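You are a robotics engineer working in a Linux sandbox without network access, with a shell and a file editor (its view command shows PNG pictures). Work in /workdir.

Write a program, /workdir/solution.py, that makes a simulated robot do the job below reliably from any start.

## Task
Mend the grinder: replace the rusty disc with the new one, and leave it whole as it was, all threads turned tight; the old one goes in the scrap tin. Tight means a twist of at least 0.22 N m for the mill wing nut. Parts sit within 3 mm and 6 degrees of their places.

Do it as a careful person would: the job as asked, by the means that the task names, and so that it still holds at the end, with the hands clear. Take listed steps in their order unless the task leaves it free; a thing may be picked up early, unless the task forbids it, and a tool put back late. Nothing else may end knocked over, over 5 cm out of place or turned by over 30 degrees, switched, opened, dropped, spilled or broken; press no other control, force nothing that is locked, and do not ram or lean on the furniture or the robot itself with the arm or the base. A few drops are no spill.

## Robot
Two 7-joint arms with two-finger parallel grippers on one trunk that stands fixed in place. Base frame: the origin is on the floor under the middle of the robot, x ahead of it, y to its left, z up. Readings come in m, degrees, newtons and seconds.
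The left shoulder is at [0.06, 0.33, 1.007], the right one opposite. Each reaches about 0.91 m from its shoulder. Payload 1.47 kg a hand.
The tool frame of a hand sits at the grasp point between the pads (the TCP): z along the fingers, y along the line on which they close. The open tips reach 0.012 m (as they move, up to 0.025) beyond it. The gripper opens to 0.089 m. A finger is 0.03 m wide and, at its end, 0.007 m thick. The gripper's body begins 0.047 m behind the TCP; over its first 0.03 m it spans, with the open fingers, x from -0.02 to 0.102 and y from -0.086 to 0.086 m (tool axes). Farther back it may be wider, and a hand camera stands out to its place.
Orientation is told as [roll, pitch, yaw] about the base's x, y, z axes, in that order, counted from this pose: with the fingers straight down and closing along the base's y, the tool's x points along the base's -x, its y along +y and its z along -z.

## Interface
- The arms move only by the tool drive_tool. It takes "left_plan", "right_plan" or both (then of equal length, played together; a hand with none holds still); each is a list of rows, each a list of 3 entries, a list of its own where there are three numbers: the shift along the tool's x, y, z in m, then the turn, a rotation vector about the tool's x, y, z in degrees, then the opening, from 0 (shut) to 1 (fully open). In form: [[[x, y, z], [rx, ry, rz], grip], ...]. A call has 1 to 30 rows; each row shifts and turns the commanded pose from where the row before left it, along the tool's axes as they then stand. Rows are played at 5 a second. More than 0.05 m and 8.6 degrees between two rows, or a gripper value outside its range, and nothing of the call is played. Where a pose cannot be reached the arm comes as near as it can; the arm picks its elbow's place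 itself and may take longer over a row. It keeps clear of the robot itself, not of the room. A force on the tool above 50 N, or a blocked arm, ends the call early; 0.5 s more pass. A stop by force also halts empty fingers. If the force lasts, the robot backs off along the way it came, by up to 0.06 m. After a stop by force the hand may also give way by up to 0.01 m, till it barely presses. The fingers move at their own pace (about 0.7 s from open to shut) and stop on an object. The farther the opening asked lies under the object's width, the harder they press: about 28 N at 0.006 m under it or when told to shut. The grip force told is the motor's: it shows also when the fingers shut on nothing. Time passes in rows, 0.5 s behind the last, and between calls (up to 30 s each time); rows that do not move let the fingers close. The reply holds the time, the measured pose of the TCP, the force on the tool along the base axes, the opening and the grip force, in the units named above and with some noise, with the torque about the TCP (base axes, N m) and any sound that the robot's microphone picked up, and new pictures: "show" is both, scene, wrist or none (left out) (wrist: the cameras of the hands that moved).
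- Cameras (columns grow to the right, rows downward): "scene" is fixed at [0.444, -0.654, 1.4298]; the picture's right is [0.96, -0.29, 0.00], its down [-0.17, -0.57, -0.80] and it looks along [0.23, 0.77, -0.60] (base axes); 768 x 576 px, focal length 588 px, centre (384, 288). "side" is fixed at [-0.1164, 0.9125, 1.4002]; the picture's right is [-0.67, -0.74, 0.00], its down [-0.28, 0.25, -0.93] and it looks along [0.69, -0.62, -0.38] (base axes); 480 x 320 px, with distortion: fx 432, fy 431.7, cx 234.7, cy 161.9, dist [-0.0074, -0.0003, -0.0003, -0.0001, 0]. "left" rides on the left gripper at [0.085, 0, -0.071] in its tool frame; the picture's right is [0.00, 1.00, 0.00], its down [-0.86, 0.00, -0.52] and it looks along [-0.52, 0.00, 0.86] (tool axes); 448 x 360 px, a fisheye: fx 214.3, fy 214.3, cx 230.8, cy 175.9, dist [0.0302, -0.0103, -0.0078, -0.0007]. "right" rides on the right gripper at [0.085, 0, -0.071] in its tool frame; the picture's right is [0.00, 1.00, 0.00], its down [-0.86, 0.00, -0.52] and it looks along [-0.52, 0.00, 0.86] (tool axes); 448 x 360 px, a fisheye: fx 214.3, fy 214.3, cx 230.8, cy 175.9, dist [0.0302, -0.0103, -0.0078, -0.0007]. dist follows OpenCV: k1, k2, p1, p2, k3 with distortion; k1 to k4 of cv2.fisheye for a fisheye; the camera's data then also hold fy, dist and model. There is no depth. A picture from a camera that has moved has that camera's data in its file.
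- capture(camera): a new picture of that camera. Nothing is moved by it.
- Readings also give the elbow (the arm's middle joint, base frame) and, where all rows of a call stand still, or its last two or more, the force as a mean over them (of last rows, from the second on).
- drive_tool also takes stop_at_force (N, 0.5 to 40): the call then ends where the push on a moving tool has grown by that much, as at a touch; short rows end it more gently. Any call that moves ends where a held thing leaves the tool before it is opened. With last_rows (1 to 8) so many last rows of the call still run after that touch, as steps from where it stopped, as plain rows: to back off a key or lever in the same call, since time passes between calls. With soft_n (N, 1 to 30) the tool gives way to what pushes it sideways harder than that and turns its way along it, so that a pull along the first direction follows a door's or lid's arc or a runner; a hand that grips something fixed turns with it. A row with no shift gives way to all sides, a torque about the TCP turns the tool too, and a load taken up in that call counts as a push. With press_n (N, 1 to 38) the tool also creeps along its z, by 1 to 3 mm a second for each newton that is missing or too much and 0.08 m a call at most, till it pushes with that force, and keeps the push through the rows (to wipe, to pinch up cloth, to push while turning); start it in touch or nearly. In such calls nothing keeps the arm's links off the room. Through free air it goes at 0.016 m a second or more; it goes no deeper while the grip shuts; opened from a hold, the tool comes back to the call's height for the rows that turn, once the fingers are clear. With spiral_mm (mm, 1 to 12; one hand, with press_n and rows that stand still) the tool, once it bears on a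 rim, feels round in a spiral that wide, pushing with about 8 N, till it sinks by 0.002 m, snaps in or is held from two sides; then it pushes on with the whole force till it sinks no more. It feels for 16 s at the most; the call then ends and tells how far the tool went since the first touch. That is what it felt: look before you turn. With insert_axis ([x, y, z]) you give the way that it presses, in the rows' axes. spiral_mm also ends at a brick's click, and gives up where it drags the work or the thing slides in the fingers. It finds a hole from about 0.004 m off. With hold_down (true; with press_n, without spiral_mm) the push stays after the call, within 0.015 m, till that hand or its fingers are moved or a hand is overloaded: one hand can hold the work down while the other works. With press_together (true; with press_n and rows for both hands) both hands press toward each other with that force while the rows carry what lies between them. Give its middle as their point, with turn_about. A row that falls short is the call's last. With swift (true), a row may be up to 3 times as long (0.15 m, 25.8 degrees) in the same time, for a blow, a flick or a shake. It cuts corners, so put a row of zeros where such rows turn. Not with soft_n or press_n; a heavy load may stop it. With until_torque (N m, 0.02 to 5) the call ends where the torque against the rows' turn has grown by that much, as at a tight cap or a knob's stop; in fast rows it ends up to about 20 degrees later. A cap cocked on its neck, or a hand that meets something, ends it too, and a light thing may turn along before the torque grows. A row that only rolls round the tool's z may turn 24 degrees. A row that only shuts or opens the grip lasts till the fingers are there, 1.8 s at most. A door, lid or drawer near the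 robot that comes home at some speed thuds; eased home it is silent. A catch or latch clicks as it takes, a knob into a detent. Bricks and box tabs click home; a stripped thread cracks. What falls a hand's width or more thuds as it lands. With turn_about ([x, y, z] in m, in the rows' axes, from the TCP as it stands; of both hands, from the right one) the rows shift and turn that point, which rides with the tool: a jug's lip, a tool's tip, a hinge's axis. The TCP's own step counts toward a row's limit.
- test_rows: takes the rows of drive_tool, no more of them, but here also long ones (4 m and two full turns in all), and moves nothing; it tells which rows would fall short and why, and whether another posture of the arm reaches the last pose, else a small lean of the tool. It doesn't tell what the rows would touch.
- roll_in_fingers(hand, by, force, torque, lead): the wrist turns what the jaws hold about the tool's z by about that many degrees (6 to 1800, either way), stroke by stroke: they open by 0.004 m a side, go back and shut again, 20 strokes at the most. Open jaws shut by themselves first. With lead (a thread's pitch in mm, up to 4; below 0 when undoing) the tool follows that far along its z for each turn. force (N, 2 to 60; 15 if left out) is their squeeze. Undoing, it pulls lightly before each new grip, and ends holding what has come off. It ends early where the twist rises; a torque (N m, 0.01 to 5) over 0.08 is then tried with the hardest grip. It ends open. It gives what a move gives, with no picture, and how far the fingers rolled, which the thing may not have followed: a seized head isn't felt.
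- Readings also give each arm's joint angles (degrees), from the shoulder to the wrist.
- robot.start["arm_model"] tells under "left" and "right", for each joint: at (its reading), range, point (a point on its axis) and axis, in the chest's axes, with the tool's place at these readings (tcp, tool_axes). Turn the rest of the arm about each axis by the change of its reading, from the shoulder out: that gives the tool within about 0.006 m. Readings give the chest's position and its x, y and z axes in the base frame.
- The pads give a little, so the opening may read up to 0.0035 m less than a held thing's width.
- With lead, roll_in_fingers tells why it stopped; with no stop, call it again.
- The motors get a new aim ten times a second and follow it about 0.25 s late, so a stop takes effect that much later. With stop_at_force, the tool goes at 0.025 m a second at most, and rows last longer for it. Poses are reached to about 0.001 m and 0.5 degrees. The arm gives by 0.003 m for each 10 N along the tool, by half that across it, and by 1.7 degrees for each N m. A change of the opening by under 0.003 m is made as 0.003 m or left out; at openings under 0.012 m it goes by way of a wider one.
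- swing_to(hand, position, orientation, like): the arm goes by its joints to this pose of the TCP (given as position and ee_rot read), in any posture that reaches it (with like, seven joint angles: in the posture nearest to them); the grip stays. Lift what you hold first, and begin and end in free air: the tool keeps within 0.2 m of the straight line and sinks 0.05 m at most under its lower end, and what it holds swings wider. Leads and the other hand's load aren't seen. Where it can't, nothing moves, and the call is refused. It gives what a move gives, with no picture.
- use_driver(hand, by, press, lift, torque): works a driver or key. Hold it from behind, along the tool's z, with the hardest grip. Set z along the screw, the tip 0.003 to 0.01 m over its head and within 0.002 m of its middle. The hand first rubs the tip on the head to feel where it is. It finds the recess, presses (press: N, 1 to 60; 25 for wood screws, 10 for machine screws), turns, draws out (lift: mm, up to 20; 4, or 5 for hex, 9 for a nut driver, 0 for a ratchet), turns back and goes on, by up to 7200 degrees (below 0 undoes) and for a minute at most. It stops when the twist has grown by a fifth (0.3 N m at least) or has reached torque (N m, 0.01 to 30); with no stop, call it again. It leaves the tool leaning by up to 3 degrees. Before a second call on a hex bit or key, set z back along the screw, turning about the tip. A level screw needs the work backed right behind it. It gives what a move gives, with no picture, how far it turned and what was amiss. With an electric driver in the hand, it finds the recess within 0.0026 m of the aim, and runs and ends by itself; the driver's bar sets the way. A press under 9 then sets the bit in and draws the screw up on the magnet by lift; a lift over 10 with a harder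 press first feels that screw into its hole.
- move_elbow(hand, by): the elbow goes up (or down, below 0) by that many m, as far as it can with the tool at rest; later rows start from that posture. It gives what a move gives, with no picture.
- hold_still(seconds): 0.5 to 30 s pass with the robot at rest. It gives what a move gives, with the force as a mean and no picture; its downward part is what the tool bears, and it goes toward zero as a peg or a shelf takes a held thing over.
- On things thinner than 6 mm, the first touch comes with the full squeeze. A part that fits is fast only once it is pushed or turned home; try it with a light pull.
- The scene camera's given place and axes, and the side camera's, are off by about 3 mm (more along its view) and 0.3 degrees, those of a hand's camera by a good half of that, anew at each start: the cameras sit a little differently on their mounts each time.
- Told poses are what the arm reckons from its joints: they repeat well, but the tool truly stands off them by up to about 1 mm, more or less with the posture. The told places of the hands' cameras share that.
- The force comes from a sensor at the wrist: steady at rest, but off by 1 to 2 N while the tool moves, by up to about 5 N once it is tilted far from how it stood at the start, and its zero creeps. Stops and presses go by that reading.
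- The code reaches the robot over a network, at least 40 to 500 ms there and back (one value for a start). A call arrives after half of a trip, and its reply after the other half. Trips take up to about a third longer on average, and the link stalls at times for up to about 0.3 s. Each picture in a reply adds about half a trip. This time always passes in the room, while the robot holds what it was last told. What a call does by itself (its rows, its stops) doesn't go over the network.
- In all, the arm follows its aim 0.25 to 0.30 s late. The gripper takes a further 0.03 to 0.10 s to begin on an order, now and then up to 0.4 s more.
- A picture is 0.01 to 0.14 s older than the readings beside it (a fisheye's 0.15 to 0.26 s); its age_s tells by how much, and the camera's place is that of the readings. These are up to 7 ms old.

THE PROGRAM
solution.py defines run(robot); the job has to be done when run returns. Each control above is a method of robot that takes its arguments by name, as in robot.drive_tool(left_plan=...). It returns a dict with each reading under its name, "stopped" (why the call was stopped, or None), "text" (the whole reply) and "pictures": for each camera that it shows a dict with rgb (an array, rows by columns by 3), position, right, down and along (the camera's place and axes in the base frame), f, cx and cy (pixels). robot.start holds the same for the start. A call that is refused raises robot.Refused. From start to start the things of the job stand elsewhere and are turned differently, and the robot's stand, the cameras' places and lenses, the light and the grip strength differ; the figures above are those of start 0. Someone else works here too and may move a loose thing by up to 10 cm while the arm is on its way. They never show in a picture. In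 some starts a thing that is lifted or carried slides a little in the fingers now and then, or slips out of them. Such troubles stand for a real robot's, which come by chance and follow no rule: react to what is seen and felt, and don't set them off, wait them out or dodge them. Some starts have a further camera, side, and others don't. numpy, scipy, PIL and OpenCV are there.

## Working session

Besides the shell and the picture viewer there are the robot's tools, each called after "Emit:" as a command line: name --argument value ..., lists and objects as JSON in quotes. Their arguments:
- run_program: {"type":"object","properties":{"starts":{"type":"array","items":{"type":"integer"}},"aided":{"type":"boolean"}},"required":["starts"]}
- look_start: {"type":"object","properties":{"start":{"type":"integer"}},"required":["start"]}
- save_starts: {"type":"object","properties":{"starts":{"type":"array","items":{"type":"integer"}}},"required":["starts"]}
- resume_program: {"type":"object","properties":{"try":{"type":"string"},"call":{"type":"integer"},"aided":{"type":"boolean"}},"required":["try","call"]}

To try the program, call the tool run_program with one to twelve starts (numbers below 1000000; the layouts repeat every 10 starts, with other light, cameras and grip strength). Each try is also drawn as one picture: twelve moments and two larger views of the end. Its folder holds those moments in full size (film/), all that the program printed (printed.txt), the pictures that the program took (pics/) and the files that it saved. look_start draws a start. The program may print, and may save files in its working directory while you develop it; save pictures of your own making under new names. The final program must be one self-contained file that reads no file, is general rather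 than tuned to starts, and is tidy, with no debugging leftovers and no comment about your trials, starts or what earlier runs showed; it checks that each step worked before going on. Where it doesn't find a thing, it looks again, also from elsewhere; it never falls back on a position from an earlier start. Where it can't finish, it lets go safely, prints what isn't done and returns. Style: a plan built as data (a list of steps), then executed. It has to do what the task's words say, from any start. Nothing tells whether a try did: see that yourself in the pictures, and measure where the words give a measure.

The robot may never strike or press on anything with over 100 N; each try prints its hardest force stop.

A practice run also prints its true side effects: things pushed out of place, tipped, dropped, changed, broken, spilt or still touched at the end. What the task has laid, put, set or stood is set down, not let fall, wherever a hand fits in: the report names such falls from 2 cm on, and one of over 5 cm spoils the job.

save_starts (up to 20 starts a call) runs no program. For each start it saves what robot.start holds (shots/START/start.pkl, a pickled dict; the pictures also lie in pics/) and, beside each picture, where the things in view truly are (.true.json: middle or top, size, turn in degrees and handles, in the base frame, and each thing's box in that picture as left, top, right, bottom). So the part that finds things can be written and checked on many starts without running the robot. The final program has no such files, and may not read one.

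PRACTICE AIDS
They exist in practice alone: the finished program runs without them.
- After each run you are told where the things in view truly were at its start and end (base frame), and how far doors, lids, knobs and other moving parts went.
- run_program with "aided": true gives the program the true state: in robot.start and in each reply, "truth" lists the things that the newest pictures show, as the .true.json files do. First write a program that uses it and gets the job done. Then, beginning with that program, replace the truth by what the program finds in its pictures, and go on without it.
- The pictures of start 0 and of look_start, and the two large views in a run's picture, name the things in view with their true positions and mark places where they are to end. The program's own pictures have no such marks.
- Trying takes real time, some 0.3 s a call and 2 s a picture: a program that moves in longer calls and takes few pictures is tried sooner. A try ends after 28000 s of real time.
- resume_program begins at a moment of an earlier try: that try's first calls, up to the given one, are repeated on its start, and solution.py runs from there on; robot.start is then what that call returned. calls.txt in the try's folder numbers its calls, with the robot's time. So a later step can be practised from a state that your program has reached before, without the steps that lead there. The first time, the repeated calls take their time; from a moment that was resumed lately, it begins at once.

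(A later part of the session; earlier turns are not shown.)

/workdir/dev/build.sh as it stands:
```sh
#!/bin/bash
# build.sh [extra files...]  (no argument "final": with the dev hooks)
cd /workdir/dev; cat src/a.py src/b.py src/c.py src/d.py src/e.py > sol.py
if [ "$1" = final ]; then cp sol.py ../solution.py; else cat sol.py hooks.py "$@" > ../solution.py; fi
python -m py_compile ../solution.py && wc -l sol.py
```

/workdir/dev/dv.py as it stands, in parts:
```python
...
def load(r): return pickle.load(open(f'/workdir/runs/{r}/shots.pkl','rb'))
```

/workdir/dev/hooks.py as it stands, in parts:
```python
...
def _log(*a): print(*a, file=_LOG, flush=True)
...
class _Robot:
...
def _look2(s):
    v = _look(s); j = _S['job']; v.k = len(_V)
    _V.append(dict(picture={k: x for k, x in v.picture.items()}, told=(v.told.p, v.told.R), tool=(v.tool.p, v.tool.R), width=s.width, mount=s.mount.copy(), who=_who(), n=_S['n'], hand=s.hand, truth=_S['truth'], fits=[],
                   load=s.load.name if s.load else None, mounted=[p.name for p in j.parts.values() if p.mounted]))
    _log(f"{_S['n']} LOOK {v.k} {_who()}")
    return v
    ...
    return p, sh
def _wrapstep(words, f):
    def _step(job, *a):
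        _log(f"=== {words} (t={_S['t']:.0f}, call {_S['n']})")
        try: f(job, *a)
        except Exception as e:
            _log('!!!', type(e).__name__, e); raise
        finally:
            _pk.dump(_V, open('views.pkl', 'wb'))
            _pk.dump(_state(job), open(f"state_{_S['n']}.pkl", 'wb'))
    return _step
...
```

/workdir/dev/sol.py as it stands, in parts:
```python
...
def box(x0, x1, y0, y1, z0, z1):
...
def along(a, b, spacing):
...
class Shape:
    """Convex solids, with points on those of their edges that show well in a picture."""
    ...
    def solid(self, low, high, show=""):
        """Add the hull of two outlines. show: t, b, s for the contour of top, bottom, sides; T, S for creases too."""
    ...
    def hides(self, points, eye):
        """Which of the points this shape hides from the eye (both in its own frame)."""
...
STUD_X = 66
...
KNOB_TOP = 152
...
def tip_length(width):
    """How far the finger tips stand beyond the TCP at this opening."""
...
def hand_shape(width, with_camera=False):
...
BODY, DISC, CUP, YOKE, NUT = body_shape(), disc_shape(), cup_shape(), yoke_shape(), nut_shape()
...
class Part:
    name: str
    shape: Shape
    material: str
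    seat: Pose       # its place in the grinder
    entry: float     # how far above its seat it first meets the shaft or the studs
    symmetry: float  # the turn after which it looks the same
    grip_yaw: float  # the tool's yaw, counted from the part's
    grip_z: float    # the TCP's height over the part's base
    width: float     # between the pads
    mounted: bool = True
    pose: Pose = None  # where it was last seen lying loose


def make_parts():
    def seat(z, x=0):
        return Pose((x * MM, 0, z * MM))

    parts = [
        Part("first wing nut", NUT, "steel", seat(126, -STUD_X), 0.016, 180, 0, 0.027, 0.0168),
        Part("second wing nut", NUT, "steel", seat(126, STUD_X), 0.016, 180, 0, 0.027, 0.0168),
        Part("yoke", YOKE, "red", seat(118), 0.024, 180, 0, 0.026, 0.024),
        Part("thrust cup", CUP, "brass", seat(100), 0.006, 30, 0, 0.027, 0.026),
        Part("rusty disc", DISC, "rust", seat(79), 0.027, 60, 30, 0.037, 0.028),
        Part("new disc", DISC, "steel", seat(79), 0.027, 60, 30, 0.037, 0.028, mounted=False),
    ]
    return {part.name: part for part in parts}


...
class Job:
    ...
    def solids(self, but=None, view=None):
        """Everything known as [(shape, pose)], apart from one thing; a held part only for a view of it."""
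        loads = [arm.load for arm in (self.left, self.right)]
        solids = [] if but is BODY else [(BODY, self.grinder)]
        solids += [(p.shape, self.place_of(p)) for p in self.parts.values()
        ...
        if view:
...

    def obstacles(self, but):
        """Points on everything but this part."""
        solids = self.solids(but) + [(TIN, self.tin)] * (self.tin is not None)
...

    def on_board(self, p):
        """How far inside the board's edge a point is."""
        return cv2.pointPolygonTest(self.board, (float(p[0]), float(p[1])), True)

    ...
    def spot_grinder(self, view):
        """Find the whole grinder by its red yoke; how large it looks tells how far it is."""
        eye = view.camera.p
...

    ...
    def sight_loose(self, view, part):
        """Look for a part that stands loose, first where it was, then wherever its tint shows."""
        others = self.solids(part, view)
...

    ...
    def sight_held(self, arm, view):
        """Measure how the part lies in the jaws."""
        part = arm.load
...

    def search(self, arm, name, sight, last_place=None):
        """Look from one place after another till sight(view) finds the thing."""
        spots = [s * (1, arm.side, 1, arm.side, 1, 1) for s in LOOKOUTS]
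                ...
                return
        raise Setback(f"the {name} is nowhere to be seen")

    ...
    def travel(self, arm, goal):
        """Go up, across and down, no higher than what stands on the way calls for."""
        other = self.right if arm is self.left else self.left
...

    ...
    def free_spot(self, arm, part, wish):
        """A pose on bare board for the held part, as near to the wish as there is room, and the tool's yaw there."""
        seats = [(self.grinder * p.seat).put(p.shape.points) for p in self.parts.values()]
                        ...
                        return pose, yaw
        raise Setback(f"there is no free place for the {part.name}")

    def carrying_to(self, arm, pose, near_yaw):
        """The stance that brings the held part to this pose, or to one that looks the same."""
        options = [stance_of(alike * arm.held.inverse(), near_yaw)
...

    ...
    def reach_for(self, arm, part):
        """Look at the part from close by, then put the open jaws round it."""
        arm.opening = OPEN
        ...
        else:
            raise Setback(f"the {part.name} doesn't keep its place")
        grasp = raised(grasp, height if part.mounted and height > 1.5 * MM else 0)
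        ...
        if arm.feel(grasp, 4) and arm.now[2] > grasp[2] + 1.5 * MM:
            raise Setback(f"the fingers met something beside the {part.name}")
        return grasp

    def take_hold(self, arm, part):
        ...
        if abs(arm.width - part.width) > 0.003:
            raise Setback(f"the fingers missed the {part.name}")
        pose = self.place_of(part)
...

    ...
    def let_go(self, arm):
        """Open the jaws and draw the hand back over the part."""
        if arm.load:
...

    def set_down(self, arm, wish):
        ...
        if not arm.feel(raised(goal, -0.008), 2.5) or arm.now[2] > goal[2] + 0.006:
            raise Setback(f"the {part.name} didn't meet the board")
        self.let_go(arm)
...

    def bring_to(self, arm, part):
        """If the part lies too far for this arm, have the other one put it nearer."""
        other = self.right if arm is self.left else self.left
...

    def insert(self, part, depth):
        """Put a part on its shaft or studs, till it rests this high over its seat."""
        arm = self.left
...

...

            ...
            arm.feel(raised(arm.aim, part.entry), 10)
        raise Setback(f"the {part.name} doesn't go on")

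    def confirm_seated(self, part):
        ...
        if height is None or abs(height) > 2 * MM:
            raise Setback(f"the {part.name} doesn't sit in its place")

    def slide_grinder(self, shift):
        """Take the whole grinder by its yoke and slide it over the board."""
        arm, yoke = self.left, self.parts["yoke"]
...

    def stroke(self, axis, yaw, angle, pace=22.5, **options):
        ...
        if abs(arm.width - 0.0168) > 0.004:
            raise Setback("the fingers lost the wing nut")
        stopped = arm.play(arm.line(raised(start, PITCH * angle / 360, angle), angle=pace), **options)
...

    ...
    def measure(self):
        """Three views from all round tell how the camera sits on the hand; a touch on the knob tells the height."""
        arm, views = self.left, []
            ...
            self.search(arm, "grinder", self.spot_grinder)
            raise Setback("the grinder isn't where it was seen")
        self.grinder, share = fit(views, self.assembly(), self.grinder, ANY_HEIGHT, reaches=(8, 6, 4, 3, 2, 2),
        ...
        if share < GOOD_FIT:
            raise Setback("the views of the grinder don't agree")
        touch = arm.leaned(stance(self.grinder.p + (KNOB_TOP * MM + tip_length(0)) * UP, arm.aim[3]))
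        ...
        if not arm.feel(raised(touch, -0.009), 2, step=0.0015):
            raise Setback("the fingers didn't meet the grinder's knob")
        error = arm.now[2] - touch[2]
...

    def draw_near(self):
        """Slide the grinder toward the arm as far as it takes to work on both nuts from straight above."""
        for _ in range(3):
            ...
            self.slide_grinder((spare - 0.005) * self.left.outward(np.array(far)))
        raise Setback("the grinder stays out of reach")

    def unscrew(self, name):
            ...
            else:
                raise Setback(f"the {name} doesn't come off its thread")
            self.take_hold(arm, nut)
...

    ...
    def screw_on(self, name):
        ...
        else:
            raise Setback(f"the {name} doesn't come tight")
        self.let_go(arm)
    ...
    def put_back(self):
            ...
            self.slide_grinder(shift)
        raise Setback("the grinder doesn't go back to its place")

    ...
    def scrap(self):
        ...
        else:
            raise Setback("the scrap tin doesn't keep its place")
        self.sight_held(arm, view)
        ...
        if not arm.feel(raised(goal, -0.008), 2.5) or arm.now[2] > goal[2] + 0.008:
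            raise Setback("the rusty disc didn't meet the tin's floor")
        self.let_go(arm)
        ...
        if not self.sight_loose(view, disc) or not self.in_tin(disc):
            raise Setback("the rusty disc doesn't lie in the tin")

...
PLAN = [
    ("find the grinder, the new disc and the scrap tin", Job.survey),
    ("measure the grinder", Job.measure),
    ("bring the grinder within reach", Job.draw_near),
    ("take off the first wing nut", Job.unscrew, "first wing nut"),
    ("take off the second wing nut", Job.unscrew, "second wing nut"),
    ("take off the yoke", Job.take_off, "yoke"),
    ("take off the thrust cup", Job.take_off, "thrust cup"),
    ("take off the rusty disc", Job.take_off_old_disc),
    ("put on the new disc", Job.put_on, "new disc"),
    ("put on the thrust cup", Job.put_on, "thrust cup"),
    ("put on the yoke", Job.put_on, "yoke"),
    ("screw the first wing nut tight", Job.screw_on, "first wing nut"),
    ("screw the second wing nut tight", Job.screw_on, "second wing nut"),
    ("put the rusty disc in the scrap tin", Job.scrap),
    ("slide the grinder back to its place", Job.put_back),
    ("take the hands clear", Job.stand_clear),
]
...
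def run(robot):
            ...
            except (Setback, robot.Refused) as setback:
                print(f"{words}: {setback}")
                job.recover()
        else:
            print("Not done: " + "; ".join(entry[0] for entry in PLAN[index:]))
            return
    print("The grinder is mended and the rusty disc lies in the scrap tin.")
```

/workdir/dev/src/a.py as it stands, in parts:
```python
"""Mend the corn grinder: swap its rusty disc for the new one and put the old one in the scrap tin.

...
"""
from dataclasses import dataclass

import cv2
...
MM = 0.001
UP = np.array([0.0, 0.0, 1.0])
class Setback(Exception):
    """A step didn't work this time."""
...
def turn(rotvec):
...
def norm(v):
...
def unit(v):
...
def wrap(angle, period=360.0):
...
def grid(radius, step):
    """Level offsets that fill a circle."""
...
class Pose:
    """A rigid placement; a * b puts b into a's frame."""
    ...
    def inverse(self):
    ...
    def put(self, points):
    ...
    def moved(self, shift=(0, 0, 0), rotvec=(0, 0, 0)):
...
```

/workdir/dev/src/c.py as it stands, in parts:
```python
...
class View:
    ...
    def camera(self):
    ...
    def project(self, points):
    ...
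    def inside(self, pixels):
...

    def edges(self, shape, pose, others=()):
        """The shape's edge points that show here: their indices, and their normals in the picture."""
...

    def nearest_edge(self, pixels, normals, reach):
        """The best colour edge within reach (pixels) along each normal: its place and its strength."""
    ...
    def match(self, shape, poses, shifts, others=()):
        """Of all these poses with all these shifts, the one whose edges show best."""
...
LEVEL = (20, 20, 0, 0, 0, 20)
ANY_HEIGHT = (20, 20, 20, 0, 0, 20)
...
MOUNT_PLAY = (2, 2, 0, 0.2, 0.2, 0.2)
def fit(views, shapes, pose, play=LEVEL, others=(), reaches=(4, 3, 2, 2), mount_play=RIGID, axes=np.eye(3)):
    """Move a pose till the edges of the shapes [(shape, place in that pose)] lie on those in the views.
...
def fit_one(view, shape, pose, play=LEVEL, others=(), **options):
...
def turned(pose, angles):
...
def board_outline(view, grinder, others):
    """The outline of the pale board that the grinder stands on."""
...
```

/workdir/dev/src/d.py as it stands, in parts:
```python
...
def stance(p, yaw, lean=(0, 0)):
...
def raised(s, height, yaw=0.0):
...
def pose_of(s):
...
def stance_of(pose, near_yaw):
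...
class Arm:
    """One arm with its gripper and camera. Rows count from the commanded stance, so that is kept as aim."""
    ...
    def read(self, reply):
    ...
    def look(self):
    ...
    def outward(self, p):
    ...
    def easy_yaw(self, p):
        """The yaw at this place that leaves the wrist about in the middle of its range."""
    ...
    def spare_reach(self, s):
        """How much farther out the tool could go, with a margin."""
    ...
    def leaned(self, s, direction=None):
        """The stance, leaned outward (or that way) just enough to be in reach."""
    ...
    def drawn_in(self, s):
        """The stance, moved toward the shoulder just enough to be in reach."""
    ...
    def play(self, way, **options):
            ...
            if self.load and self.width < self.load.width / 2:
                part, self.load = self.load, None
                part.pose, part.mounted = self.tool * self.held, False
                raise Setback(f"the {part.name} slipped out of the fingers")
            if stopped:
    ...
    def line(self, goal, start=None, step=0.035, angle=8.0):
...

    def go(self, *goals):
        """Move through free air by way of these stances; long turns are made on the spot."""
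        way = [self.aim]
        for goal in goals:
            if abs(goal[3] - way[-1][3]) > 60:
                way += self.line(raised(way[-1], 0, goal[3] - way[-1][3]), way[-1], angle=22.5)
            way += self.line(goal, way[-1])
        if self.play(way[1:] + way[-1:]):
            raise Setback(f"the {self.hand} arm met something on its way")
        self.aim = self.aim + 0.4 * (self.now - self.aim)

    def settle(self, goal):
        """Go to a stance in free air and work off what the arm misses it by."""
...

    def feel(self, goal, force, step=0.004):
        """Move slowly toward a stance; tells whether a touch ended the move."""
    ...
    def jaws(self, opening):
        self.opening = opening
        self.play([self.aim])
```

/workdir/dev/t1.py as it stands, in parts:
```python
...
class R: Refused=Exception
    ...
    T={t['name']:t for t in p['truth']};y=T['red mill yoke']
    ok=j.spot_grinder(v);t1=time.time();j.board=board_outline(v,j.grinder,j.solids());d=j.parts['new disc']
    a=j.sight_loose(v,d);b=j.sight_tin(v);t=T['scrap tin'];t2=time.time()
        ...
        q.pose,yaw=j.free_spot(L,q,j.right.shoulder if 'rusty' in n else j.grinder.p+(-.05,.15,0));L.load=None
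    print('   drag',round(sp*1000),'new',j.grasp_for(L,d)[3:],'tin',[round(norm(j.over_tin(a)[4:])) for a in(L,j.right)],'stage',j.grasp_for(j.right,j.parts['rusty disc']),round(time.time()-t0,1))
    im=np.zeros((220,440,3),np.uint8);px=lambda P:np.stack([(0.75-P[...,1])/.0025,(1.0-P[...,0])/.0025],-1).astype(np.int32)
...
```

```bash
cd /workdir/dev; cp -r src src_v1
python - <<'EOF'
import re
c=open('src/c.py').read()
old=c[c.index('    def edges(self, shape, pose, others=()):'):c.index('    def nearest_edge(')]
new='''    def in_sight(self, points, solids):
        """Which of the points are in the picture, and behind neither the hand nor these solids."""
        seen, eye = self.inside(self.project(points)), self.camera.p
        for shape, pose in ((self.hand, self.tool), *solids):
            back = pose.inverse()
            seen[seen] = ~shape.hides(back.put(points[seen]), back.put(eye))
        return seen

    def edges(self, shape, pose, others=()):
        """The shape's edge points that show here: their indices, and their normals in the picture."""
        e = shape.edges
        sight = pose.inverse().put(self.camera.p) - e[:, :3]
        front1, front2 = (sight * e[:, 6:9]).sum(1) > 0, (sight * e[:, 9:12]).sum(1) > 0
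        index = np.flatnonzero((front1 != front2) | (front1 & (e[:, 12] > 0)))
        points = pose.put(e[index, :3])
        tangent = self.project(points + MM * e[index, 3:6] @ pose.R.T) - self.project(points)
        seen = self.in_sight(points, [(shape, pose), *others]) & (norm(tangent) > 0.12)
        return index[seen], unit(tangent[seen, ::-1] * (1, -1))

'''
open('src/c.py','w').write(c.replace(old,new))

d=open('src/d.py').read()
d=d.replace('''                part, self.load = self.load, None
                part.pose, part.mounted = self.tool * self.held, False
''','''                part, self.load = self.load, None
                part.lost = True
''')
old=d[d.index('    def go(self, *goals):'):d.index('    def feel(')]
new='''    def go(self, *goals):
        """Move through free air by way of these stances: long turns on the spot, and slower on the way down."""
        way = [self.aim]
        for goal in goals:
            if abs(goal[3] - way[-1][3]) > 60:
                way += self.line(raised(way[-1], 0, goal[3] - way[-1][3]), way[-1], angle=22.5)
            way += self.line(goal, way[-1], step=0.018 if way[-1][2] - goal[2] > norm((goal - way[-1])[:2]) else 0.035)
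        if self.play(way[1:] + way[-1:]):
            raise Setback(f"the {self.hand} arm met something on its way")
        self.aim = self.aim + 0.4 * (self.now - self.aim)

'''
d=d.replace(old,new)
open('src/d.py','w').write(d)
EOF
cat > src/e.py <<'EOF'
# ---------------------------------------------------------------- the job

@dataclass(eq=False)
class Part:
    name: str
    shape: Shape
    material: str
    seat: Pose       # its place in the grinder
    entry: float     # how far above its seat it first meets the shaft or the studs
    symmetry: float  # the turn after which it looks the same
    grip_yaw: float  # the tool's yaw, counted from the part's
    grip_z: float    # the TCP's height over the part's base
    width: float     # between the pads
    mounted: bool = True
    rise: float = 0.0  # how high it stands over its seat, when mounted
    pose: Pose = None  # where it was last seen, when not
    lost: bool = False

    def __post_init__(self):
        self.opening = self.width + 0.018
        self.hand = hand_shape(self.opening, with_camera=True)


def make_parts():
    def seat(z, x=0):
        return Pose((x * MM, 0, z * MM))

    parts = [
        Part("first wing nut", NUT, "steel", seat(126, -STUD_X), 0.016, 180, 0, 0.027, 0.0168),
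        Part("second wing nut", NUT, "steel", seat(126, STUD_X), 0.016, 180, 0, 0.027, 0.0168),
        Part("yoke", YOKE, "red", seat(118), 0.024, 180, 0, 0.026, 0.024),
        Part("thrust cup", CUP, "brass", seat(100), 0.006, 30, 0, 0.027, 0.026),
        Part("rusty disc", DISC, "rust", seat(79), 0.027, 60, 30, 0.037, 0.028),
        Part("new disc", DISC, "steel", seat(79), 0.027, 60, 30, 0.037, 0.028, mounted=False),
    ]
    return {part.name: part for part in parts}


LOOKOUTS = [stance((0.56, y, 1.03), 170, (25, 0)) for y in (0.16, 0.38, -0.02)]
GOOD_FIT = 0.55      # share of edge points met, from which a thing counts as seen
SAFE_HEIGHT = 0.195  # of the TCP over the board: a held part clears the grinder
LOW_HEIGHT = 0.085   # the same, for everything else on the board
HOVER = 0.032        # over a grasp, for a close look
PAST_WINGS = 0.05    # the opening at which the jaws turn round a wing nut
MAX_LEAN = 15
PITCH = 1.25 * MM
THREAD = 8 * MM      # how far a nut runs from its first thread to its seat
SNUG, TIGHT = 0.14, 0.34  # N m; the latter has a margin over the 0.22 asked for
BOARD_THICKNESS = 0.01
TIN_SIZE, TIN_FLOOR, TIN_RIM = np.array([0.15, 0.13]), 0.004, 0.022
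TIN = Shape().solid(*box(-75, 75, -65, 65, 0, 22))


class Job:
    def __init__(self, robot):
        self.arms = self.left, self.right = Arm(robot, "left"), Arm(robot, "right")
        self.parts = make_parts()
        self.grinder = self.home = self.board = self.tin = None

    # ------------------------------------------------------------ what is where

    @property
    def level(self):
        return self.grinder.p[2]

    def place_of(self, part):
        return (self.grinder * part.seat).moved(part.rise * UP) if part.mounted else part.pose

    def assembly(self):
        return [(BODY, Pose())] + [(p.shape, p.seat.moved(p.rise * UP)) for p in self.parts.values() if p.mounted]

    def solids(self, but=None, view=None):
        """Everything known as [(shape, pose)], apart from one thing; a held part only for a view of it."""
        loads = [arm.load for arm in self.arms]
        solids = [] if but is BODY else [(BODY, self.grinder)]
        solids += [(p.shape, self.place_of(p)) for p in self.parts.values()
                   if p is not but and p not in loads and not p.lost and self.place_of(p)]
        if view:
            solids += [(arm.load.shape, arm.tool * arm.held) for arm in self.arms if arm.load and arm.load is not but]
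        return solids

    def obstacles(self, but):
        """Points on everything but this part."""
        solids = self.solids(but) + [(TIN, self.tin)] * (self.tin is not None)
        return np.vstack([pose.put(shape.points) for shape, pose in solids])

    def on_board(self, p):
        """How far inside the board's edge a point is."""
        return cv2.pointPolygonTest(self.board, (float(p[0]), float(p[1])), True)

    def in_tin(self, p, margin=0.0):
        return self.tin is not None and np.all(np.abs(self.tin.inverse().put(p)[:2]) < TIN_SIZE / 2 - margin)

    def floors(self, p):
        """The levels at which a thing may lie here."""
        if self.in_tin(p):
            return [self.level + TIN_FLOOR]
        return [self.level] + [self.level - BOARD_THICKNESS] * (self.on_board(p) < 0.01)

    def other(self, arm):
        return self.right if arm is self.left else self.left

    # ------------------------------------------------------------ seeing

    def spot_grinder(self, view):
        """Find the whole grinder by its red yoke; how large it looks tells how far it is."""
        eye = view.camera.p
        for patch, length, _ in view.patches("red", eye[2] - 0.25, bridge=25)[:3]:
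            tops = [eye + (patch.p - eye) * shown / length for shown in np.arange(0.11, 0.172, 0.004)]
            poses = [Pose(top - 0.124 * UP, yaw=patch.yaw + angle) for top in tops for angle in (-2, 2, 178, 182)]
            pose = view.match(BODY, poses, grid(0.016, 0.0025))
            pose, share = fit([view], self.assembly(), pose, ANY_HEIGHT, reaches=(5, 4, 3, 2, 2))
            if share > GOOD_FIT:
                self.grinder = pose
                return True
        return False

    def sight_grinder(self, view, radius=0.006):
        others = self.solids(BODY, view)
        pose = view.match(BODY, turned(self.grinder, np.arange(-radius, radius * 1.01, 0.006) * 500),
                          grid(radius, max(0.0015, radius / 40)), others)
        pose, share = fit_one(view, BODY, pose, LEVEL, [(s, pose * at) for s, at in self.assembly()[1:]] + others)
        seen = share > GOOD_FIT and view.in_sight(pose.put(BODY.points), []).mean() > 0.3
        if seen:
            self.grinder = pose
        return seen

    def sight_mounted(self, view, part):
        """Look for a part on its shaft or studs; notes how high it stands, and how a nut's wings are turned."""
        others, seat = self.solids(part, view), self.grinder * part.seat
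        poses = turned(seat, range(0, 180, 6)) if part.shape is NUT else [seat]
        pose = view.match(part.shape, poses, np.outer(np.arange(-MM, part.entry + 2 * MM, MM), UP), others)
        pose, share = fit_one(view, part.shape, pose, (0.3, 0.3, 3, 0, 0, 0 if part.shape is CUP else 5), others)
        if share < (GOOD_FIT if part.mounted else 0.7):
            return False
        if part.shape is NUT:
            part.seat = Pose(part.seat.p, yaw=pose.yaw - self.grinder.yaw)
        rise = pose.p[2] - seat.p[2]
        part.mounted, part.lost, part.rise = True, False, rise if rise > 1.5 * MM else 0.0
        return True

    def sight_loose(self, view, part):
        """Look for a part that stands loose, first where it was, then wherever its tint shows."""
        others = self.solids(part, view)
        size = np.ptp(part.shape.points, axis=0)
        thin, bridge = {DISC: (6, 3), YOKE: (3, 25), CUP: (3, 3), NUT: (2, 5)}[part.shape]
        patches = view.patches(part.material, self.level + size[2] / 2, others, thin, bridge)
        seeds = [seed for seed, length, _ in patches if 0.35 < length / size[0] < 1.6 and self.on_board(seed.p) > -0.15]
        if part.pose:
            seeds = [part.pose] + sorted(seeds[:8], key=lambda seed: norm(seed.p - part.pose.p))
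        angles = {CUP: [0], YOKE: range(-6, 7, 3)}.get(part.shape, np.arange(0, part.symmetry, 6))
        for seed in seeds[:7]:
            fits = []
            for z in self.floors(seed.p):
                pose = view.match(part.shape, turned(Pose((*seed.p[:2], z), yaw=seed.yaw), angles),
                                  grid(0.015, 0.0015), others)
                fits.append(fit_one(view, part.shape, pose, LEVEL, others))
            pose, share = max(fits, key=lambda found: found[1])
            if share > GOOD_FIT and view.in_sight(pose.put(part.shape.points), others).mean() > 0.6:
                part.pose, part.mounted, part.lost = pose, False, False
                return True
        return False

    def sight_part(self, view, part):
        """Look for a part where it is thought to be; a lost one may be on the grinder or off it."""
        if (part.lost or not part.mounted) and self.sight_loose(view, part):
            return True
        return (part.lost or part.mounted) and self.sight_grinder(view) and self.sight_mounted(view, part)

    def sight_tin(self, view):
        for patch, length, width in view.patches("blue", self.level + TIN_RIM, bridge=15)[:2]:
            if np.allclose((length, width), TIN_SIZE, atol=0.022):
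                self.tin = Pose((*patch.p[:2], self.level), yaw=patch.yaw)
                return True
        return False

    def sight_held(self, arm, view):
        """Measure how the part lies in the jaws."""
        part, pose = arm.load, view.tool * arm.held
        if part.shape is NUT:
            pose = view.match(NUT, turned(pose, range(-24, 25, 6)), np.outer(np.arange(-2, 3) * MM, view.tool.R[:, 0]))
        play = (3, 0.2, 0.3, 0.3, 0 if part.shape is CUP else 1, {CUP: 0, NUT: 8}.get(part.shape, 0.3))
        pose, share = fit_one(view, part.shape, pose, play, axes=view.tool.R)
        if share > GOOD_FIT:
            arm.held = view.tool.inverse() * pose
        return share > GOOD_FIT

    def search(self, arm, name, sight, last_place=None):
        """Look from one place after another till sight(view) finds the thing."""
        spots = [s * (1, arm.side, 1, arm.side, 1, 1) for s in LOOKOUTS]
        if last_place:
            over = np.r_[last_place.p[:2], self.level + SAFE_HEIGHT]
            spots = [arm.drawn_in(stance(over, arm.easy_yaw(over) + d)) for d in (0, 100, -100)] + spots
        for spot in spots:
            self.travel(arm, spot)
            if sight(arm.look()):
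                return
        raise Setback(f"the {name} is nowhere to be seen")

    def find_grinder(self):
        """Look for the grinder afresh. Where someone else has put it, that is its place from now on."""
        before = self.grinder
        self.search(self.left, "grinder", lambda view: self.sight_grinder(view, 0.11), before)
        if self.home is not None and norm(self.grinder.p - before.p) > 0.02:
            self.home = self.home + self.grinder.p - before.p

    def find_part(self, part):
        place = self.place_of(part)
        if part.mounted:
            self.find_grinder()
        part.pose, part.mounted, part.lost = place, False, True
        arm = self.left if place.p[1] > -0.05 else self.right
        self.search(arm, part.name, lambda view: self.sight_part(view, part), place)

    # ------------------------------------------------------------ moving about

    def rest(self, arm):
        home = stance((0.38, 0.38 * arm.side, 1.06), np.clip(arm.aim[3], *(150 * np.array([-1, 1]) + 180 * arm.side)))
        if norm(arm.aim[:3] - home[:3]) > 0.02:
            self.travel(arm, home)

    def travel(self, arm, goal):
        """Go up, across and down, no higher than what stands on the way calls for."""
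        if goal[0] > 0.45:
            self.rest(self.other(arm))
        start = arm.aim
        if self.grinder is None or (norm(goal[:2] - start[:2]) < 0.01 and norm(goal[3:] - start[3:]) < 10):
            return arm.go(goal)
        near = norm(along(start[:2], goal[:2], 0.01) - self.grinder.p[:2]).min() < 0.23
        z = self.level + (SAFE_HEIGHT if near else LOW_HEIGHT)
        arm.go(*(arm.drawn_in(raised(s, z - s[2])) if s[2] < z else s for s in (start, goal)), goal)

    def clearance(self, hand, s, points):
        """The room round the hand on its way down to this stance, and from whatever stands past the board's ends."""
        tool, ends = pose_of(s), self.board[:, 0, 1]
        across = tool.put(hand.points)[:, 1]
        beyond = max(across.max() - ends.max(), ends.min() - across.min())
        lowered = np.vstack([points - drop * UP for drop in (0, 0.03, 0.06, 0.09)])
        return min(hand.gap(tool.inverse().put(lowered)), 0.07 - beyond)

    def grasp_for(self, arm, part):
        """The best stance to take a part in, with room, little lean and an easy wrist; and the room it has."""
        pose, points = self.place_of(part), self.obstacles(part)
        p, easy = pose.p + part.grip_z * UP, arm.easy_yaw(pose.p)
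        yaws = easy + wrap(pose.yaw + part.grip_yaw + np.arange(0, 360, part.symmetry) - easy)
        options = []
        for yaw in yaws[np.abs(yaws - easy) < 150]:
            forward = turn([0, 0, yaw])[:2, 0]
            s = arm.leaned(stance(p, yaw), forward * np.sign(forward @ arm.outward(p)))
            room = 0.02 if part.mounted else min(self.clearance(part.hand, s, points), 0.02)
            options.append((norm(s[4:]) - room / MM + 100 * (room < 2 * MM) + abs(yaw - easy) / 60, s, room))
        return min(options, key=lambda option: option[0])[1:]

    def free_spot(self, arm, part, wish):
        """A pose on bare board for the held part, as near to the wish as there is room, and the tool's yaw there."""
        seats = [(self.grinder * p.seat).put(p.shape.points) for p in self.parts.values()]
        points = np.vstack([self.obstacles(part), *seats])
        nearest = cKDTree(points[:, :2])
        places = [p for p in self.grinder.p + grid(0.6, 0.01)
                  if self.on_board(p) > 0.025 and arm.spare_reach(stance(p + LOW_HEIGHT * UP, 0)) > 0]
        for gap, edge in ((0.015 if part.shape is DISC else 0.036, 0.008), (0.012, -0.01)):
            for p in sorted(places, key=lambda p: norm(p[:2] - wish[:2])):
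                for yaw in arm.easy_yaw(p) + np.array([0, 30, -30, 60, -60, 90, -90]):
                    pose = Pose(p, yaw=yaw - part.grip_yaw)
                    outline = pose.put(part.shape.points)[:, :2]
                    if (nearest.query(outline)[0].min() > gap and min(map(self.on_board, outline)) > edge
                            and self.clearance(part.hand, stance(p + part.grip_z * UP, yaw), points) > 0.015):
                        return pose, yaw
        raise Setback(f"there is no free place for the {part.name}")

    def carrying_to(self, arm, pose, near_yaw):
        """The stance that brings the held part to this pose, or to one that looks the same."""
        options = [stance_of(alike * arm.held.inverse(), near_yaw)
                   for alike in turned(pose, np.arange(0, 360, arm.load.symmetry))]
        return min(options, key=lambda s: abs(s[3] - near_yaw))

    # ------------------------------------------------------------ taking and leaving parts

    def reach_for(self, arm, part):
        """Look at the part from close by, then put the open jaws round it."""
        arm.opening = part.opening
        planned, room = self.grasp_for(arm, part)
        for _ in range(5):
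            if room < 2 * MM:
                raise Setback(f"there is no room for the hand round the {part.name}")
            self.travel(arm, arm.drawn_in(raised(planned, HOVER)))
            seen = self.sight_part(arm.look(), part)
            if not seen:
                self.find_part(part)
            grasp, room = self.grasp_for(arm, part)
            if seen and room >= 2 * MM and norm(grasp[:2] - planned[:2]) < 0.008 and norm(grasp[3:] - planned[3:]) < 25:
                break
            planned = grasp
        else:
            raise Setback(f"the {part.name} doesn't keep its place")
        arm.go(raised(grasp, 0.025))
        if arm.feel(grasp, 4) and arm.now[2] > grasp[2] + 2.5 * MM:
            raise Setback(f"the fingers met something beside the {part.name}")
        return grasp

    def take_hold(self, arm, part):
        if arm.opening:
            arm.jaws(0)
        if abs(arm.width - part.width) > 0.003:
            raise Setback(f"the fingers missed the {part.name}")
        part.pose = self.place_of(part)
        held = arm.tool.inverse() * Pose(part.pose.p, yaw=arm.now[3] - part.grip_yaw)
        arm.load, arm.held = part, Pose(held.p * (1, 0, 1), held.R)

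    def lift(self, arm, height):
        part, mounted = arm.load, arm.load.mounted
        part.mounted = False
        if arm.feel(raised(arm.aim, height), 10):
            part.mounted = mounted
            self.let_go(arm)
            raise Setback(f"the {part.name} doesn't come free")

    def pick(self, arm, part):
        if arm.load is not part:
            self.reach_for(arm, part)
            self.take_hold(arm, part)
            self.lift(arm, 0.005 + (part.entry - part.rise if part.mounted else 0))

    def let_go(self, arm):
        """Open the jaws and draw the hand back over the part."""
        opening = max(arm.opening, arm.width + 0.018)
        if arm.load:
            arm.load.pose, arm.load = arm.tool * arm.held, None
        arm.jaws(opening)
        arm.go(arm.drawn_in(raised(arm.aim, HOVER)))

    def set_down(self, arm, wish):
        part = arm.load
        pose, yaw = self.free_spot(arm, part, wish)
        self.travel(arm, raised(self.carrying_to(arm, pose, yaw), 0.025))
        self.sight_held(arm, arm.look())
        goal = self.carrying_to(arm, pose, arm.aim[3])
        arm.go(raised(goal, 0.012))
        if not arm.feel(raised(goal, -0.008), 2.5) or arm.now[2] > goal[2] + 0.007:
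            raise Setback(f"the {part.name} didn't meet the board")
        self.let_go(arm)
        if not self.sight_loose(arm.look(), part):
            self.find_part(part)

    def bring_to(self, arm, part):
        """If the part lies too far for this arm, have the other one put it nearer."""
        other = self.other(arm)
        if arm.load is not part and (other.load is part or norm(self.grasp_for(arm, part)[0][4:]) > MAX_LEAN):
            self.pick(other, part)
            self.set_down(other, arm.shoulder)

    def insert(self, part, depth):
        """Put a part on its shaft or studs, till it rests this high over its seat."""
        arm = self.left
        self.bring_to(arm, part)
        self.pick(arm, part)

        def over_seat(height):
            near_yaw = 180 if part.symmetry == 180 else self.grinder.yaw % 360 - 90
            return self.carrying_to(arm, (self.grinder * Pose(part.seat.p)).moved(height * UP), near_yaw)

        def rise():
            return (arm.tool * arm.held).p[2] - self.level - part.seat.p[2]

        for _ in range(3):
            self.travel(arm, arm.drawn_in(over_seat(part.entry + 0.012)))
            part.pose = arm.tool * arm.held
            view = arm.look()
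            if not self.sight_held(arm, view):
                self.set_down(arm, self.parking)
                raise Setback(f"the {part.name} lay askew in the fingers")
            if not self.sight_grinder(view):
                self.find_grinder()
                continue
            arm.go(over_seat(part.entry + 0.004))
            arm.feel(over_seat(depth - 0.004), 3.5)
            if rise() > depth + 2.5 * MM:
                arm.play([arm.aim] * 3, press_n=6, spiral_mm=3)
            if rise() < depth + 2.5 * MM:
                part.mounted, part.rise = True, depth
                return self.let_go(arm)
            arm.feel(raised(arm.aim, part.entry + 0.005 - rise()), 10)
        raise Setback(f"the {part.name} doesn't go on")

    def confirm_seated(self, part):
        if not self.sight_part(self.left.look(), part):
            self.find_part(part)
        if not part.mounted or part.rise > 2 * MM:
            raise Setback(f"the {part.name} doesn't sit in its place")

    def slide_grinder(self, shift):
        """Take the whole grinder by its yoke and slide it over the board."""
        arm, yoke = self.left, self.parts["yoke"]
        grasp = self.reach_for(arm, yoke)
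        arm.jaws(0)
        arm.feel(arm.drawn_in(grasp + np.r_[shift + 0.002 * unit(shift), 0, 0, 0, 0]), 25)
        self.grinder = self.grinder.moved(np.r_[arm.now[:2] - grasp[:2], 0])
        self.let_go(arm)
        if not self.sight_grinder(arm.look()):
            self.find_grinder()

    def stroke(self, axis, yaw, angle, **options):
        """Turn a wing nut from this yaw on, following its thread. axis is the TCP's place, and is kept true."""
        arm = self.left
        start = stance(axis, yaw)
        if abs(arm.aim[3] - yaw) > 5:
            arm.jaws(PAST_WINGS)
            arm.go(start)
        if arm.opening:
            arm.jaws(0)
        if abs(arm.width - 0.0168) > 0.004:
            raise Setback("the fingers lost the wing nut")
        stopped = arm.play(arm.line(raised(start, PITCH * angle / 360, angle), angle=22.5), **options)
        axis += np.r_[0.1 * MM * np.clip(arm.force[:2], -5, 5), PITCH * (arm.now[3] - yaw) / 360]
        return stopped

    def tighten(self, axis):
        """Turn a snug nut on by small steps, feeling the twist at rest after each. Tells whether it came tight."""
        arm = self.left
        yaw = arm.aim[3] + 180 * (arm.aim[3] - arm.yaw_range[0] < 85)
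        for _ in range(16):
            self.stroke(axis, yaw, -5)
            yaw = arm.aim[3]
            if arm.twist > TIGHT and np.median([arm.twist, arm.twist_at_rest(), arm.twist_at_rest()]) > TIGHT:
                return True
        return False

    # ------------------------------------------------------------ the steps

    def survey(self):
        def sight(view):
            if self.spot_grinder(view):
                self.board = board_outline(view, self.grinder, self.solids())
            if self.board is not None:
                self.sight_loose(view, disc)
                self.sight_tin(view)
            return self.board is not None

        disc = self.parts["new disc"]
        self.search(self.left, "grinder", sight)
        if not disc.pose:
            self.search(self.left, disc.name, lambda view: self.sight_loose(view, disc))
        if not self.tin:
            self.search(self.right, "scrap tin", self.sight_tin)

    def measure(self):
        """Three views from all round tell how the camera sits on the hand; a touch on the knob tells the height."""
        arm, views = self.left, []
        over = self.grinder.p + (SAFE_HEIGHT + 0.005) * UP
        for yaw in arm.easy_yaw(over) + np.array([-100, 0, 100]):
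            self.travel(arm, arm.drawn_in(stance(over, yaw)))
            views.append(arm.look())
        if not all(self.sight_grinder(view, 0.012) for view in (views[0], views[2], views[1])):
            self.search(arm, "grinder", self.spot_grinder)
            raise Setback("the grinder isn't where it was seen")
        self.grinder, share = fit(views, self.assembly(), self.grinder, ANY_HEIGHT, reaches=(8, 6, 4, 3, 2, 2),
                                  mount_play=MOUNT_PLAY)
        if share < GOOD_FIT:
            raise Setback("the views of the grinder don't agree")
        touch = arm.leaned(stance(self.grinder.p + (KNOB_TOP * MM + tip_length(0)) * UP, arm.aim[3]))
        arm.opening = 0
        arm.go(raised(touch, 0.02), raised(touch, 0.012))
        if not arm.feel(raised(touch, -0.009), 2, step=0.0015):
            raise Setback("the fingers didn't meet the grinder's knob")
        error = arm.now[2] - touch[2]
        arm.mount[2] -= error / MM
        self.grinder = self.grinder.moved(error * UP)
        self.home = self.grinder.p
        arm.go(raised(touch, 0.015))

    def draw_near(self):
        """Slide the grinder toward the arm as far as it takes to work on both nuts from straight above."""
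        for _ in range(3):
            studs = self.grinder.put([(x * MM, 0, SAFE_HEIGHT + 0.005) for x in (-STUD_X, STUD_X)])
            spare, far = min((self.left.spare_reach(stance(p, 0)), tuple(p)) for p in studs)
            if spare > 0:
                return
            self.slide_grinder((spare - 0.005) * self.left.outward(np.array(far)))
        raise Setback("the grinder stays out of reach")

    @property
    def parking(self):
        return self.grinder.p + (-0.05, 0.15, 0)

    def unscrew(self, name):
        arm, nut = self.left, self.parts[name]
        if nut.mounted:
            grasp = self.reach_for(arm, nut)
            axis, yaw = grasp[:3].copy(), grasp[3]
            for _ in range(24):
                low, high = arm.yaw_range
                yaw -= 180 * (yaw - 180 > low)
                self.stroke(axis, yaw, min(180, high - yaw))
                yaw, nut.rise = arm.now[3], axis[2] - self.level - nut.seat.p[2] - nut.grip_z
                if nut.rise > 0.8 * THREAD and not arm.feel(raised(arm.aim, 0.004), 2, step=0.001):
                    break
            else:
                raise Setback(f"the {name} doesn't come off its thread")
            self.take_hold(arm, nut)
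            arm.held = Pose((0, 0, nut.grip_z), arm.held.R)
            self.lift(arm, 0.009)
        self.take_off(name)

    def take_off(self, name):
        self.pick(self.left, self.parts[name])
        self.set_down(self.left, self.parking)

    def take_off_old_disc(self):
        arm, disc = self.left, self.parts["rusty disc"]
        if disc.mounted:
            self.pick(arm, disc)
        if self.arm_for_tin() is arm:
            self.scrap()
        else:
            self.pick(arm, disc)
            self.set_down(arm, self.right.shoulder)

    def put_on(self, name):
        part = self.parts[name]
        if not part.mounted or part.rise:
            self.insert(part, 0)
        self.confirm_seated(part)

    def screw_on(self, name):
        arm, nut = self.left, self.parts[name]
        if not nut.mounted or nut.rise > THREAD + 3 * MM:
            self.insert(nut, THREAD)
        grasp = self.reach_for(arm, nut)
        if not nut.mounted:
            raise Setback(f"the {name} fell off its stud")
        axis, yaw = grasp[:3].copy(), grasp[3]
        for _ in range(22):
            low, high = arm.yaw_range
            yaw += 180 * (yaw + 180 < high)
            axis[2] = max(axis[2], self.level + nut.seat.p[2] + nut.grip_z)
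            if self.stroke(axis, yaw, -min(180, yaw - low), until_torque=SNUG) and self.tighten(axis):
                break
            yaw = arm.now[3]
        else:
            raise Setback(f"the {name} doesn't come tight")
        self.let_go(arm)
        self.confirm_seated(nut)

    def put_back(self):
        for _ in range(3):
            shift = (self.home - self.grinder.p)[:2]
            if norm(shift) < 0.015:
                return
            self.slide_grinder(shift)
        raise Setback("the grinder doesn't go back to its place")

    def over_tin(self, arm):
        p = self.tin.p + (TIN_FLOOR + self.parts["rusty disc"].grip_z) * UP
        return arm.leaned(stance(p - np.r_[0.005 * arm.outward(p), 0], arm.easy_yaw(p)))

    def arm_for_tin(self):
        left, right = (norm(self.over_tin(arm)[4:]) for arm in self.arms)
        return self.left if left <= max(10, right) else self.right

    def scrap(self):
        disc = self.parts["rusty disc"]
        if not (self.left.load or self.right.load) and self.in_tin(disc.pose.p, 0.04):
            return
        arm = self.arm_for_tin()
        self.bring_to(arm, disc)
        self.pick(arm, disc)
        for _ in range(4):
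            planned = self.over_tin(arm)
            self.travel(arm, arm.drawn_in(raised(planned, 0.06)))
            view = arm.look()
            if not self.sight_tin(view):
                self.search(arm, "scrap tin", self.sight_tin, self.tin)
            elif norm(self.over_tin(arm)[:2] - planned[:2]) < 0.015:
                break
        else:
            raise Setback("the scrap tin doesn't keep its place")
        self.sight_held(arm, view)
        goal = self.over_tin(arm)
        goal[:2] += self.tin.p[:2] - 0.005 * arm.outward(goal) - (pose_of(goal) * arm.held).p[:2]
        goal[2] += self.level + TIN_FLOOR - (pose_of(goal) * arm.held).put(DISC.points)[:, 2].min()
        arm.go(arm.drawn_in(raised(goal, 0.03)))
        if not arm.feel(raised(goal, -0.008), 2.5) or arm.now[2] > goal[2] + 0.008:
            raise Setback("the rusty disc didn't meet the tin's floor")
        self.let_go(arm)
        view = arm.look()
        self.sight_tin(view)
        if not self.sight_loose(view, disc):
            self.find_part(disc)
        if not self.in_tin(disc.pose.p, 0.04):
            raise Setback("the rusty disc doesn't lie in the tin")

    def stand_clear(self):
        for arm in self.arms:
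            self.rest(arm)

    # ------------------------------------------------------------ after a setback

    def recover(self):
        """Empty jaws open and draw back, and a lost part is looked for; a part that is held stays held."""
        for arm in self.arms:
            if self.grinder and arm.aim[0] > 0.45 and not arm.load:
                self.let_go(arm)
        for part in self.parts.values():
            if part.lost:
                self.find_part(part)

    def give_up(self):
        """Set down what is held and take the hands clear, as far as that goes."""
        for arm in self.arms:
            with suppress(Setback, arm.robot.Refused):
                if arm.load:
                    self.set_down(arm, arm.aim)
                elif arm.aim[0] > 0.45:
                    self.let_go(arm)
            with suppress(Setback, arm.robot.Refused):
                self.rest(arm)


PLAN = [
    ("find the grinder, the new disc and the scrap tin", Job.survey),
    ("measure the grinder", Job.measure),
    ("bring the grinder within reach", Job.draw_near),
    ("take off the first wing nut", Job.unscrew, "first wing nut"),
    ("take off the second wing nut", Job.unscrew, "second wing nut"),
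    ("take off the yoke", Job.take_off, "yoke"),
    ("take off the thrust cup", Job.take_off, "thrust cup"),
    ("take off the rusty disc", Job.take_off_old_disc),
    ("put on the new disc", Job.put_on, "new disc"),
    ("put on the thrust cup", Job.put_on, "thrust cup"),
    ("put on the yoke", Job.put_on, "yoke"),
    ("screw the first wing nut tight", Job.screw_on, "first wing nut"),
    ("screw the second wing nut tight", Job.screw_on, "second wing nut"),
    ("put the rusty disc in the scrap tin", Job.scrap),
    ("slide the grinder back to its place", Job.put_back),
    ("take the hands clear", Job.stand_clear),
]
ATTEMPTS = 4


def run(robot):
    job = Job(robot)
    for index, (words, step, *arguments) in enumerate(PLAN):
        for attempt in range(ATTEMPTS):
            try:
                if attempt:
                    job.recover()
                step(job, *arguments)
                break
            except (Setback, robot.Refused) as setback:
                print(f"{words}: {setback}")
        else:
            job.give_up()
            print("Not done: " + "; ".join(entry[0] for entry in PLAN[index:]))
            return
    print("The grinder is mended and the rusty disc lies in the scrap tin.")
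EOF
python - <<'EOF'
a=open('/workdir/dev/src/a.py').read()
a=a.replace('from dataclasses import dataclass\n','from contextlib import suppress\nfrom dataclasses import dataclass\n')
open('/workdir/dev/src/a.py','w').write(a)
d=open('/workdir/dev/src/d.py').read()
d=d.replace('''        self.opening = opening
        self.play([self.aim])
''','''        self.opening = opening
        self.play([self.aim])

    def twist_at_rest(self):
        self.play([self.aim] * 2)
        return self.twist
''')
open('/workdir/dev/src/d.py','w').write(d)
h=open('/workdir/dev/hooks.py').read()
i=h.index('def _wrapstep'); 
h=h[:i]+'''def _wrapstep(k, words, f):
    def _step(job, *a):
        _log(f"=== {words} (t={_S['t']:.0f}, call {_S['n']})"); ok = False
        try: f(job, *a); ok = True
        except Exception as e:
            _log('!!!', type(e).__name__, e); raise
        finally:
            _pk.dump(_V, open('views.pkl', 'wb'))
            _pk.dump(dict(_state(job), step=k + ok, ok=ok), open(f"state_{_S['n']}.pkl", 'wb'))
    return _step
def _enc(v): return ('Pose', v.p, v.R) if isinstance(v, Pose) else ('Part', v.name) if isinstance(v, Part) else v
def _dec(j, v): return (Pose(v[1], v[2]) if v[0] == 'Pose' else j.parts[v[1]]) if isinstance(v, tuple) and v and isinstance(v[0], str) else v
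def _state(j):
    return dict(job={k: _enc(getattr(j, k)) for k in ('grinder', 'home', 'tin', 'board')},
                parts={n: {k: _enc(getattr(p, k)) for k in ('mounted', 'pose', 'seat', 'rise', 'lost')} for n, p in j.parts.items()},
                arms={a.hand: {k: _enc(getattr(a, k)) for k in ('mount', 'aim', 'opening', 'load', 'held', 'tool_in_camera')} for a in j.arms})
def _restore(j, s):
    for o, d in [(j, s['job'])] + [(j.parts[n], d) for n, d in s['parts'].items()] + [(getattr(j, n), d) for n, d in s['arms'].items()]:
        for k, v in d.items(): setattr(o, k, _dec(j, v))
PLAN = [(w, _wrapstep(k, w, f), *a) for k, (w, f, *a) in enumerate(PLAN)]
_RESUME = None
_init = Job.__init__
def _init2(s, robot):
    if _RESUME:
        robot.start = dict(robot.start); z = np.eye(3)
        robot.start['pictures'] = {h: dict(position=z[0], right=z[0], down=z[1], along=z[2]) for h in ('left', 'right')}
    _init(s, robot); _S['job'] = s
    if _RESUME:
        _restore(s, _RESUME)
        if not _RESUME['ok']:
            try: s.recover()
            except Setback as e: _log('!!! recover', e)
Job.__init__ = _init2
_recover = Job.recover
def _recover2(s):
    _log('--- recover')
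    try: _recover(s)
    except Exception as e:
        _log('!!! recover', type(e).__name__, e); raise
    finally: _pk.dump(_V, open('views.pkl', 'wb'))
Job.recover = _recover2
_run = run
def run(robot):
    t0 = _tm.time()
    try: _run(_Robot(robot))
    except Exception: _log(_tb.format_exc()); raise
    finally: _pk.dump(_V, open('views.pkl', 'wb')); _log('mount', _S['job'].left.mount, 'real', round(_tm.time() - t0), 'sim', _S['t'])
'''
h=h.replace("load=s.load.name if s.load else None, mounted=[p.name for p in j.parts.values() if p.mounted]))","state=_pk.loads(_pk.dumps(_state(j)))))")
open('/workdir/dev/hooks.py','w').write(h)
EOF
./build.sh; sed -i 's/j.grasp_for(L,d)\[3:\]/j.grasp_for(L,d)/' t1.py; python t1.py
```

```text
1208 sol.py
import 0.4705948829650879
20 True True False [ 1.302 -0.182  0.238] -0.5 [ 0.657 -1.624] -11.3  0.7 0.2
   drag -5 new (array([  0.629,   0.057,   0.767, 154.66 ,   0.   ,   0.   ]), 0.02) tin [31, 0] stage (array([   0.618,   -0.08 ,    0.767, -156.313,    0.   ,    0.   ]), 0.02) 0.9
21 True True True [ 1.318  1.4   -1.519] -0.0 [2.305 0.961] 4.6 [0.598 8.211] 0.8 0.2
   drag 8 new (array([  0.673,   0.035,   0.765, 100.586,   0.   ,   0.   ]), 0.02) tin [11, 0] stage (array([   0.618,    0.124,    0.767, -140.254,    0.769,    0.639]), 0.02) 0.8
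22 True True False [-0.858 -2.012  0.874] 0.2 [-0.274 -3.841] -16.8  0.7 0.2
   drag -11 new (array([  0.747,   0.11 ,   0.768, 134.185,   1.394,  -1.434]), 0.02) tin [26, 5] stage (array([   0.649,    0.006,    0.767, -148.777,    0.   ,    0.   ]), 0.02) 0.7
23 True True True [ 2.457  2.07  -2.927] 0.0 [1.023 3.028] -5.9 [-1.234 15.296] 0.7 0.2
   drag -44 new (array([  0.579,  -0.023,   0.764, 190.15 ,   0.   ,   0.   ]), 0.02) tin [33, 0] stage (array([   0.681,   -0.01 ,    0.767, -178.697,    0.   ,    0.   ]), 0.02) 1.6
24 True True False [0.812 2.622 4.284] 0.2 [0.895 1.822] -6.8  0.8 0.3
   drag 5 new (array([  0.62 ,  -0.05 ,   0.771, 144.19 ,   0.   ,   0.   ]), 0.02) tin [60, 0] stage (array([   0.628,    0.062,    0.767, -295.259,    0.   ,    0.   ]), 0.02) 0.9
25 True True True [ 0.62  -0.085  1.559] 0.1 [ 0.692 -0.873] -3.1 [0.674 6.996] 0.8 0.3
   drag -5 new (array([  0.585,   0.176,   0.769, 184.883,   0.   ,   0.   ]), 0.02) tin [1, 4] stage (array([   0.703,    0.022,    0.767, -145.586,    3.3  ,    2.261]), np.float64(0.014135836549460726)) 1.0
26 True True True [2.377 2.149 0.194] -0.4 [2.61  1.663] 1.1 [ 0.855 11.685] 0.8 0.2
   drag 9 new (array([  0.747,   0.038,   0.767, 128.102,   4.936,  -6.295]), 0.02) tin [27, 0] stage (array([   0.61 ,   -0.059,    0.767, -155.273,    0.   ,    0.   ]), 0.02) 0.9
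27 True True False [ 0.422 -2.633  1.881] -0.5 [ 1.108 -2.296] 1.0  0.8 0.3
   drag -17 new (array([  0.613,  -0.013,   0.769, 178.029,   0.   ,   0.   ]), 0.02) tin [32, 3] stage (array([   0.632,    0.089,    0.767, -142.876,    0.   ,    0.   ]), 0.02) 0.8
28 True True True [ 0.975 -0.384  0.869] -0.3 [ 1.802 -1.351] -2.0 [-1.235  5.19 ] 0.8 0.3
   drag -13 new (array([  0.717,  -0.043,   0.768, 143.974,   8.087,  -5.882]), np.float64(0.012650075055452596)) tin [28, 0] stage (array([  0.628,   0.016,   0.767, -58.964,   0.   ,   0.   ]), np.float64(0.019687964363942878)) 1.2
29 True True True [ 2.698  0.261 -1.113] -0.1 [1.663 0.449] 7.9 [0.881 6.052] 0.8 0.3
   drag -22 new (array([  0.578,   0.098,   0.766, 172.944,   0.   ,   0.   ]), 0.02) tin [4, 2] stage (array([   0.677,    0.139,    0.767, -137.199,   10.272,    9.512]), np.float64(0.010126940850999938)) 1.1
```

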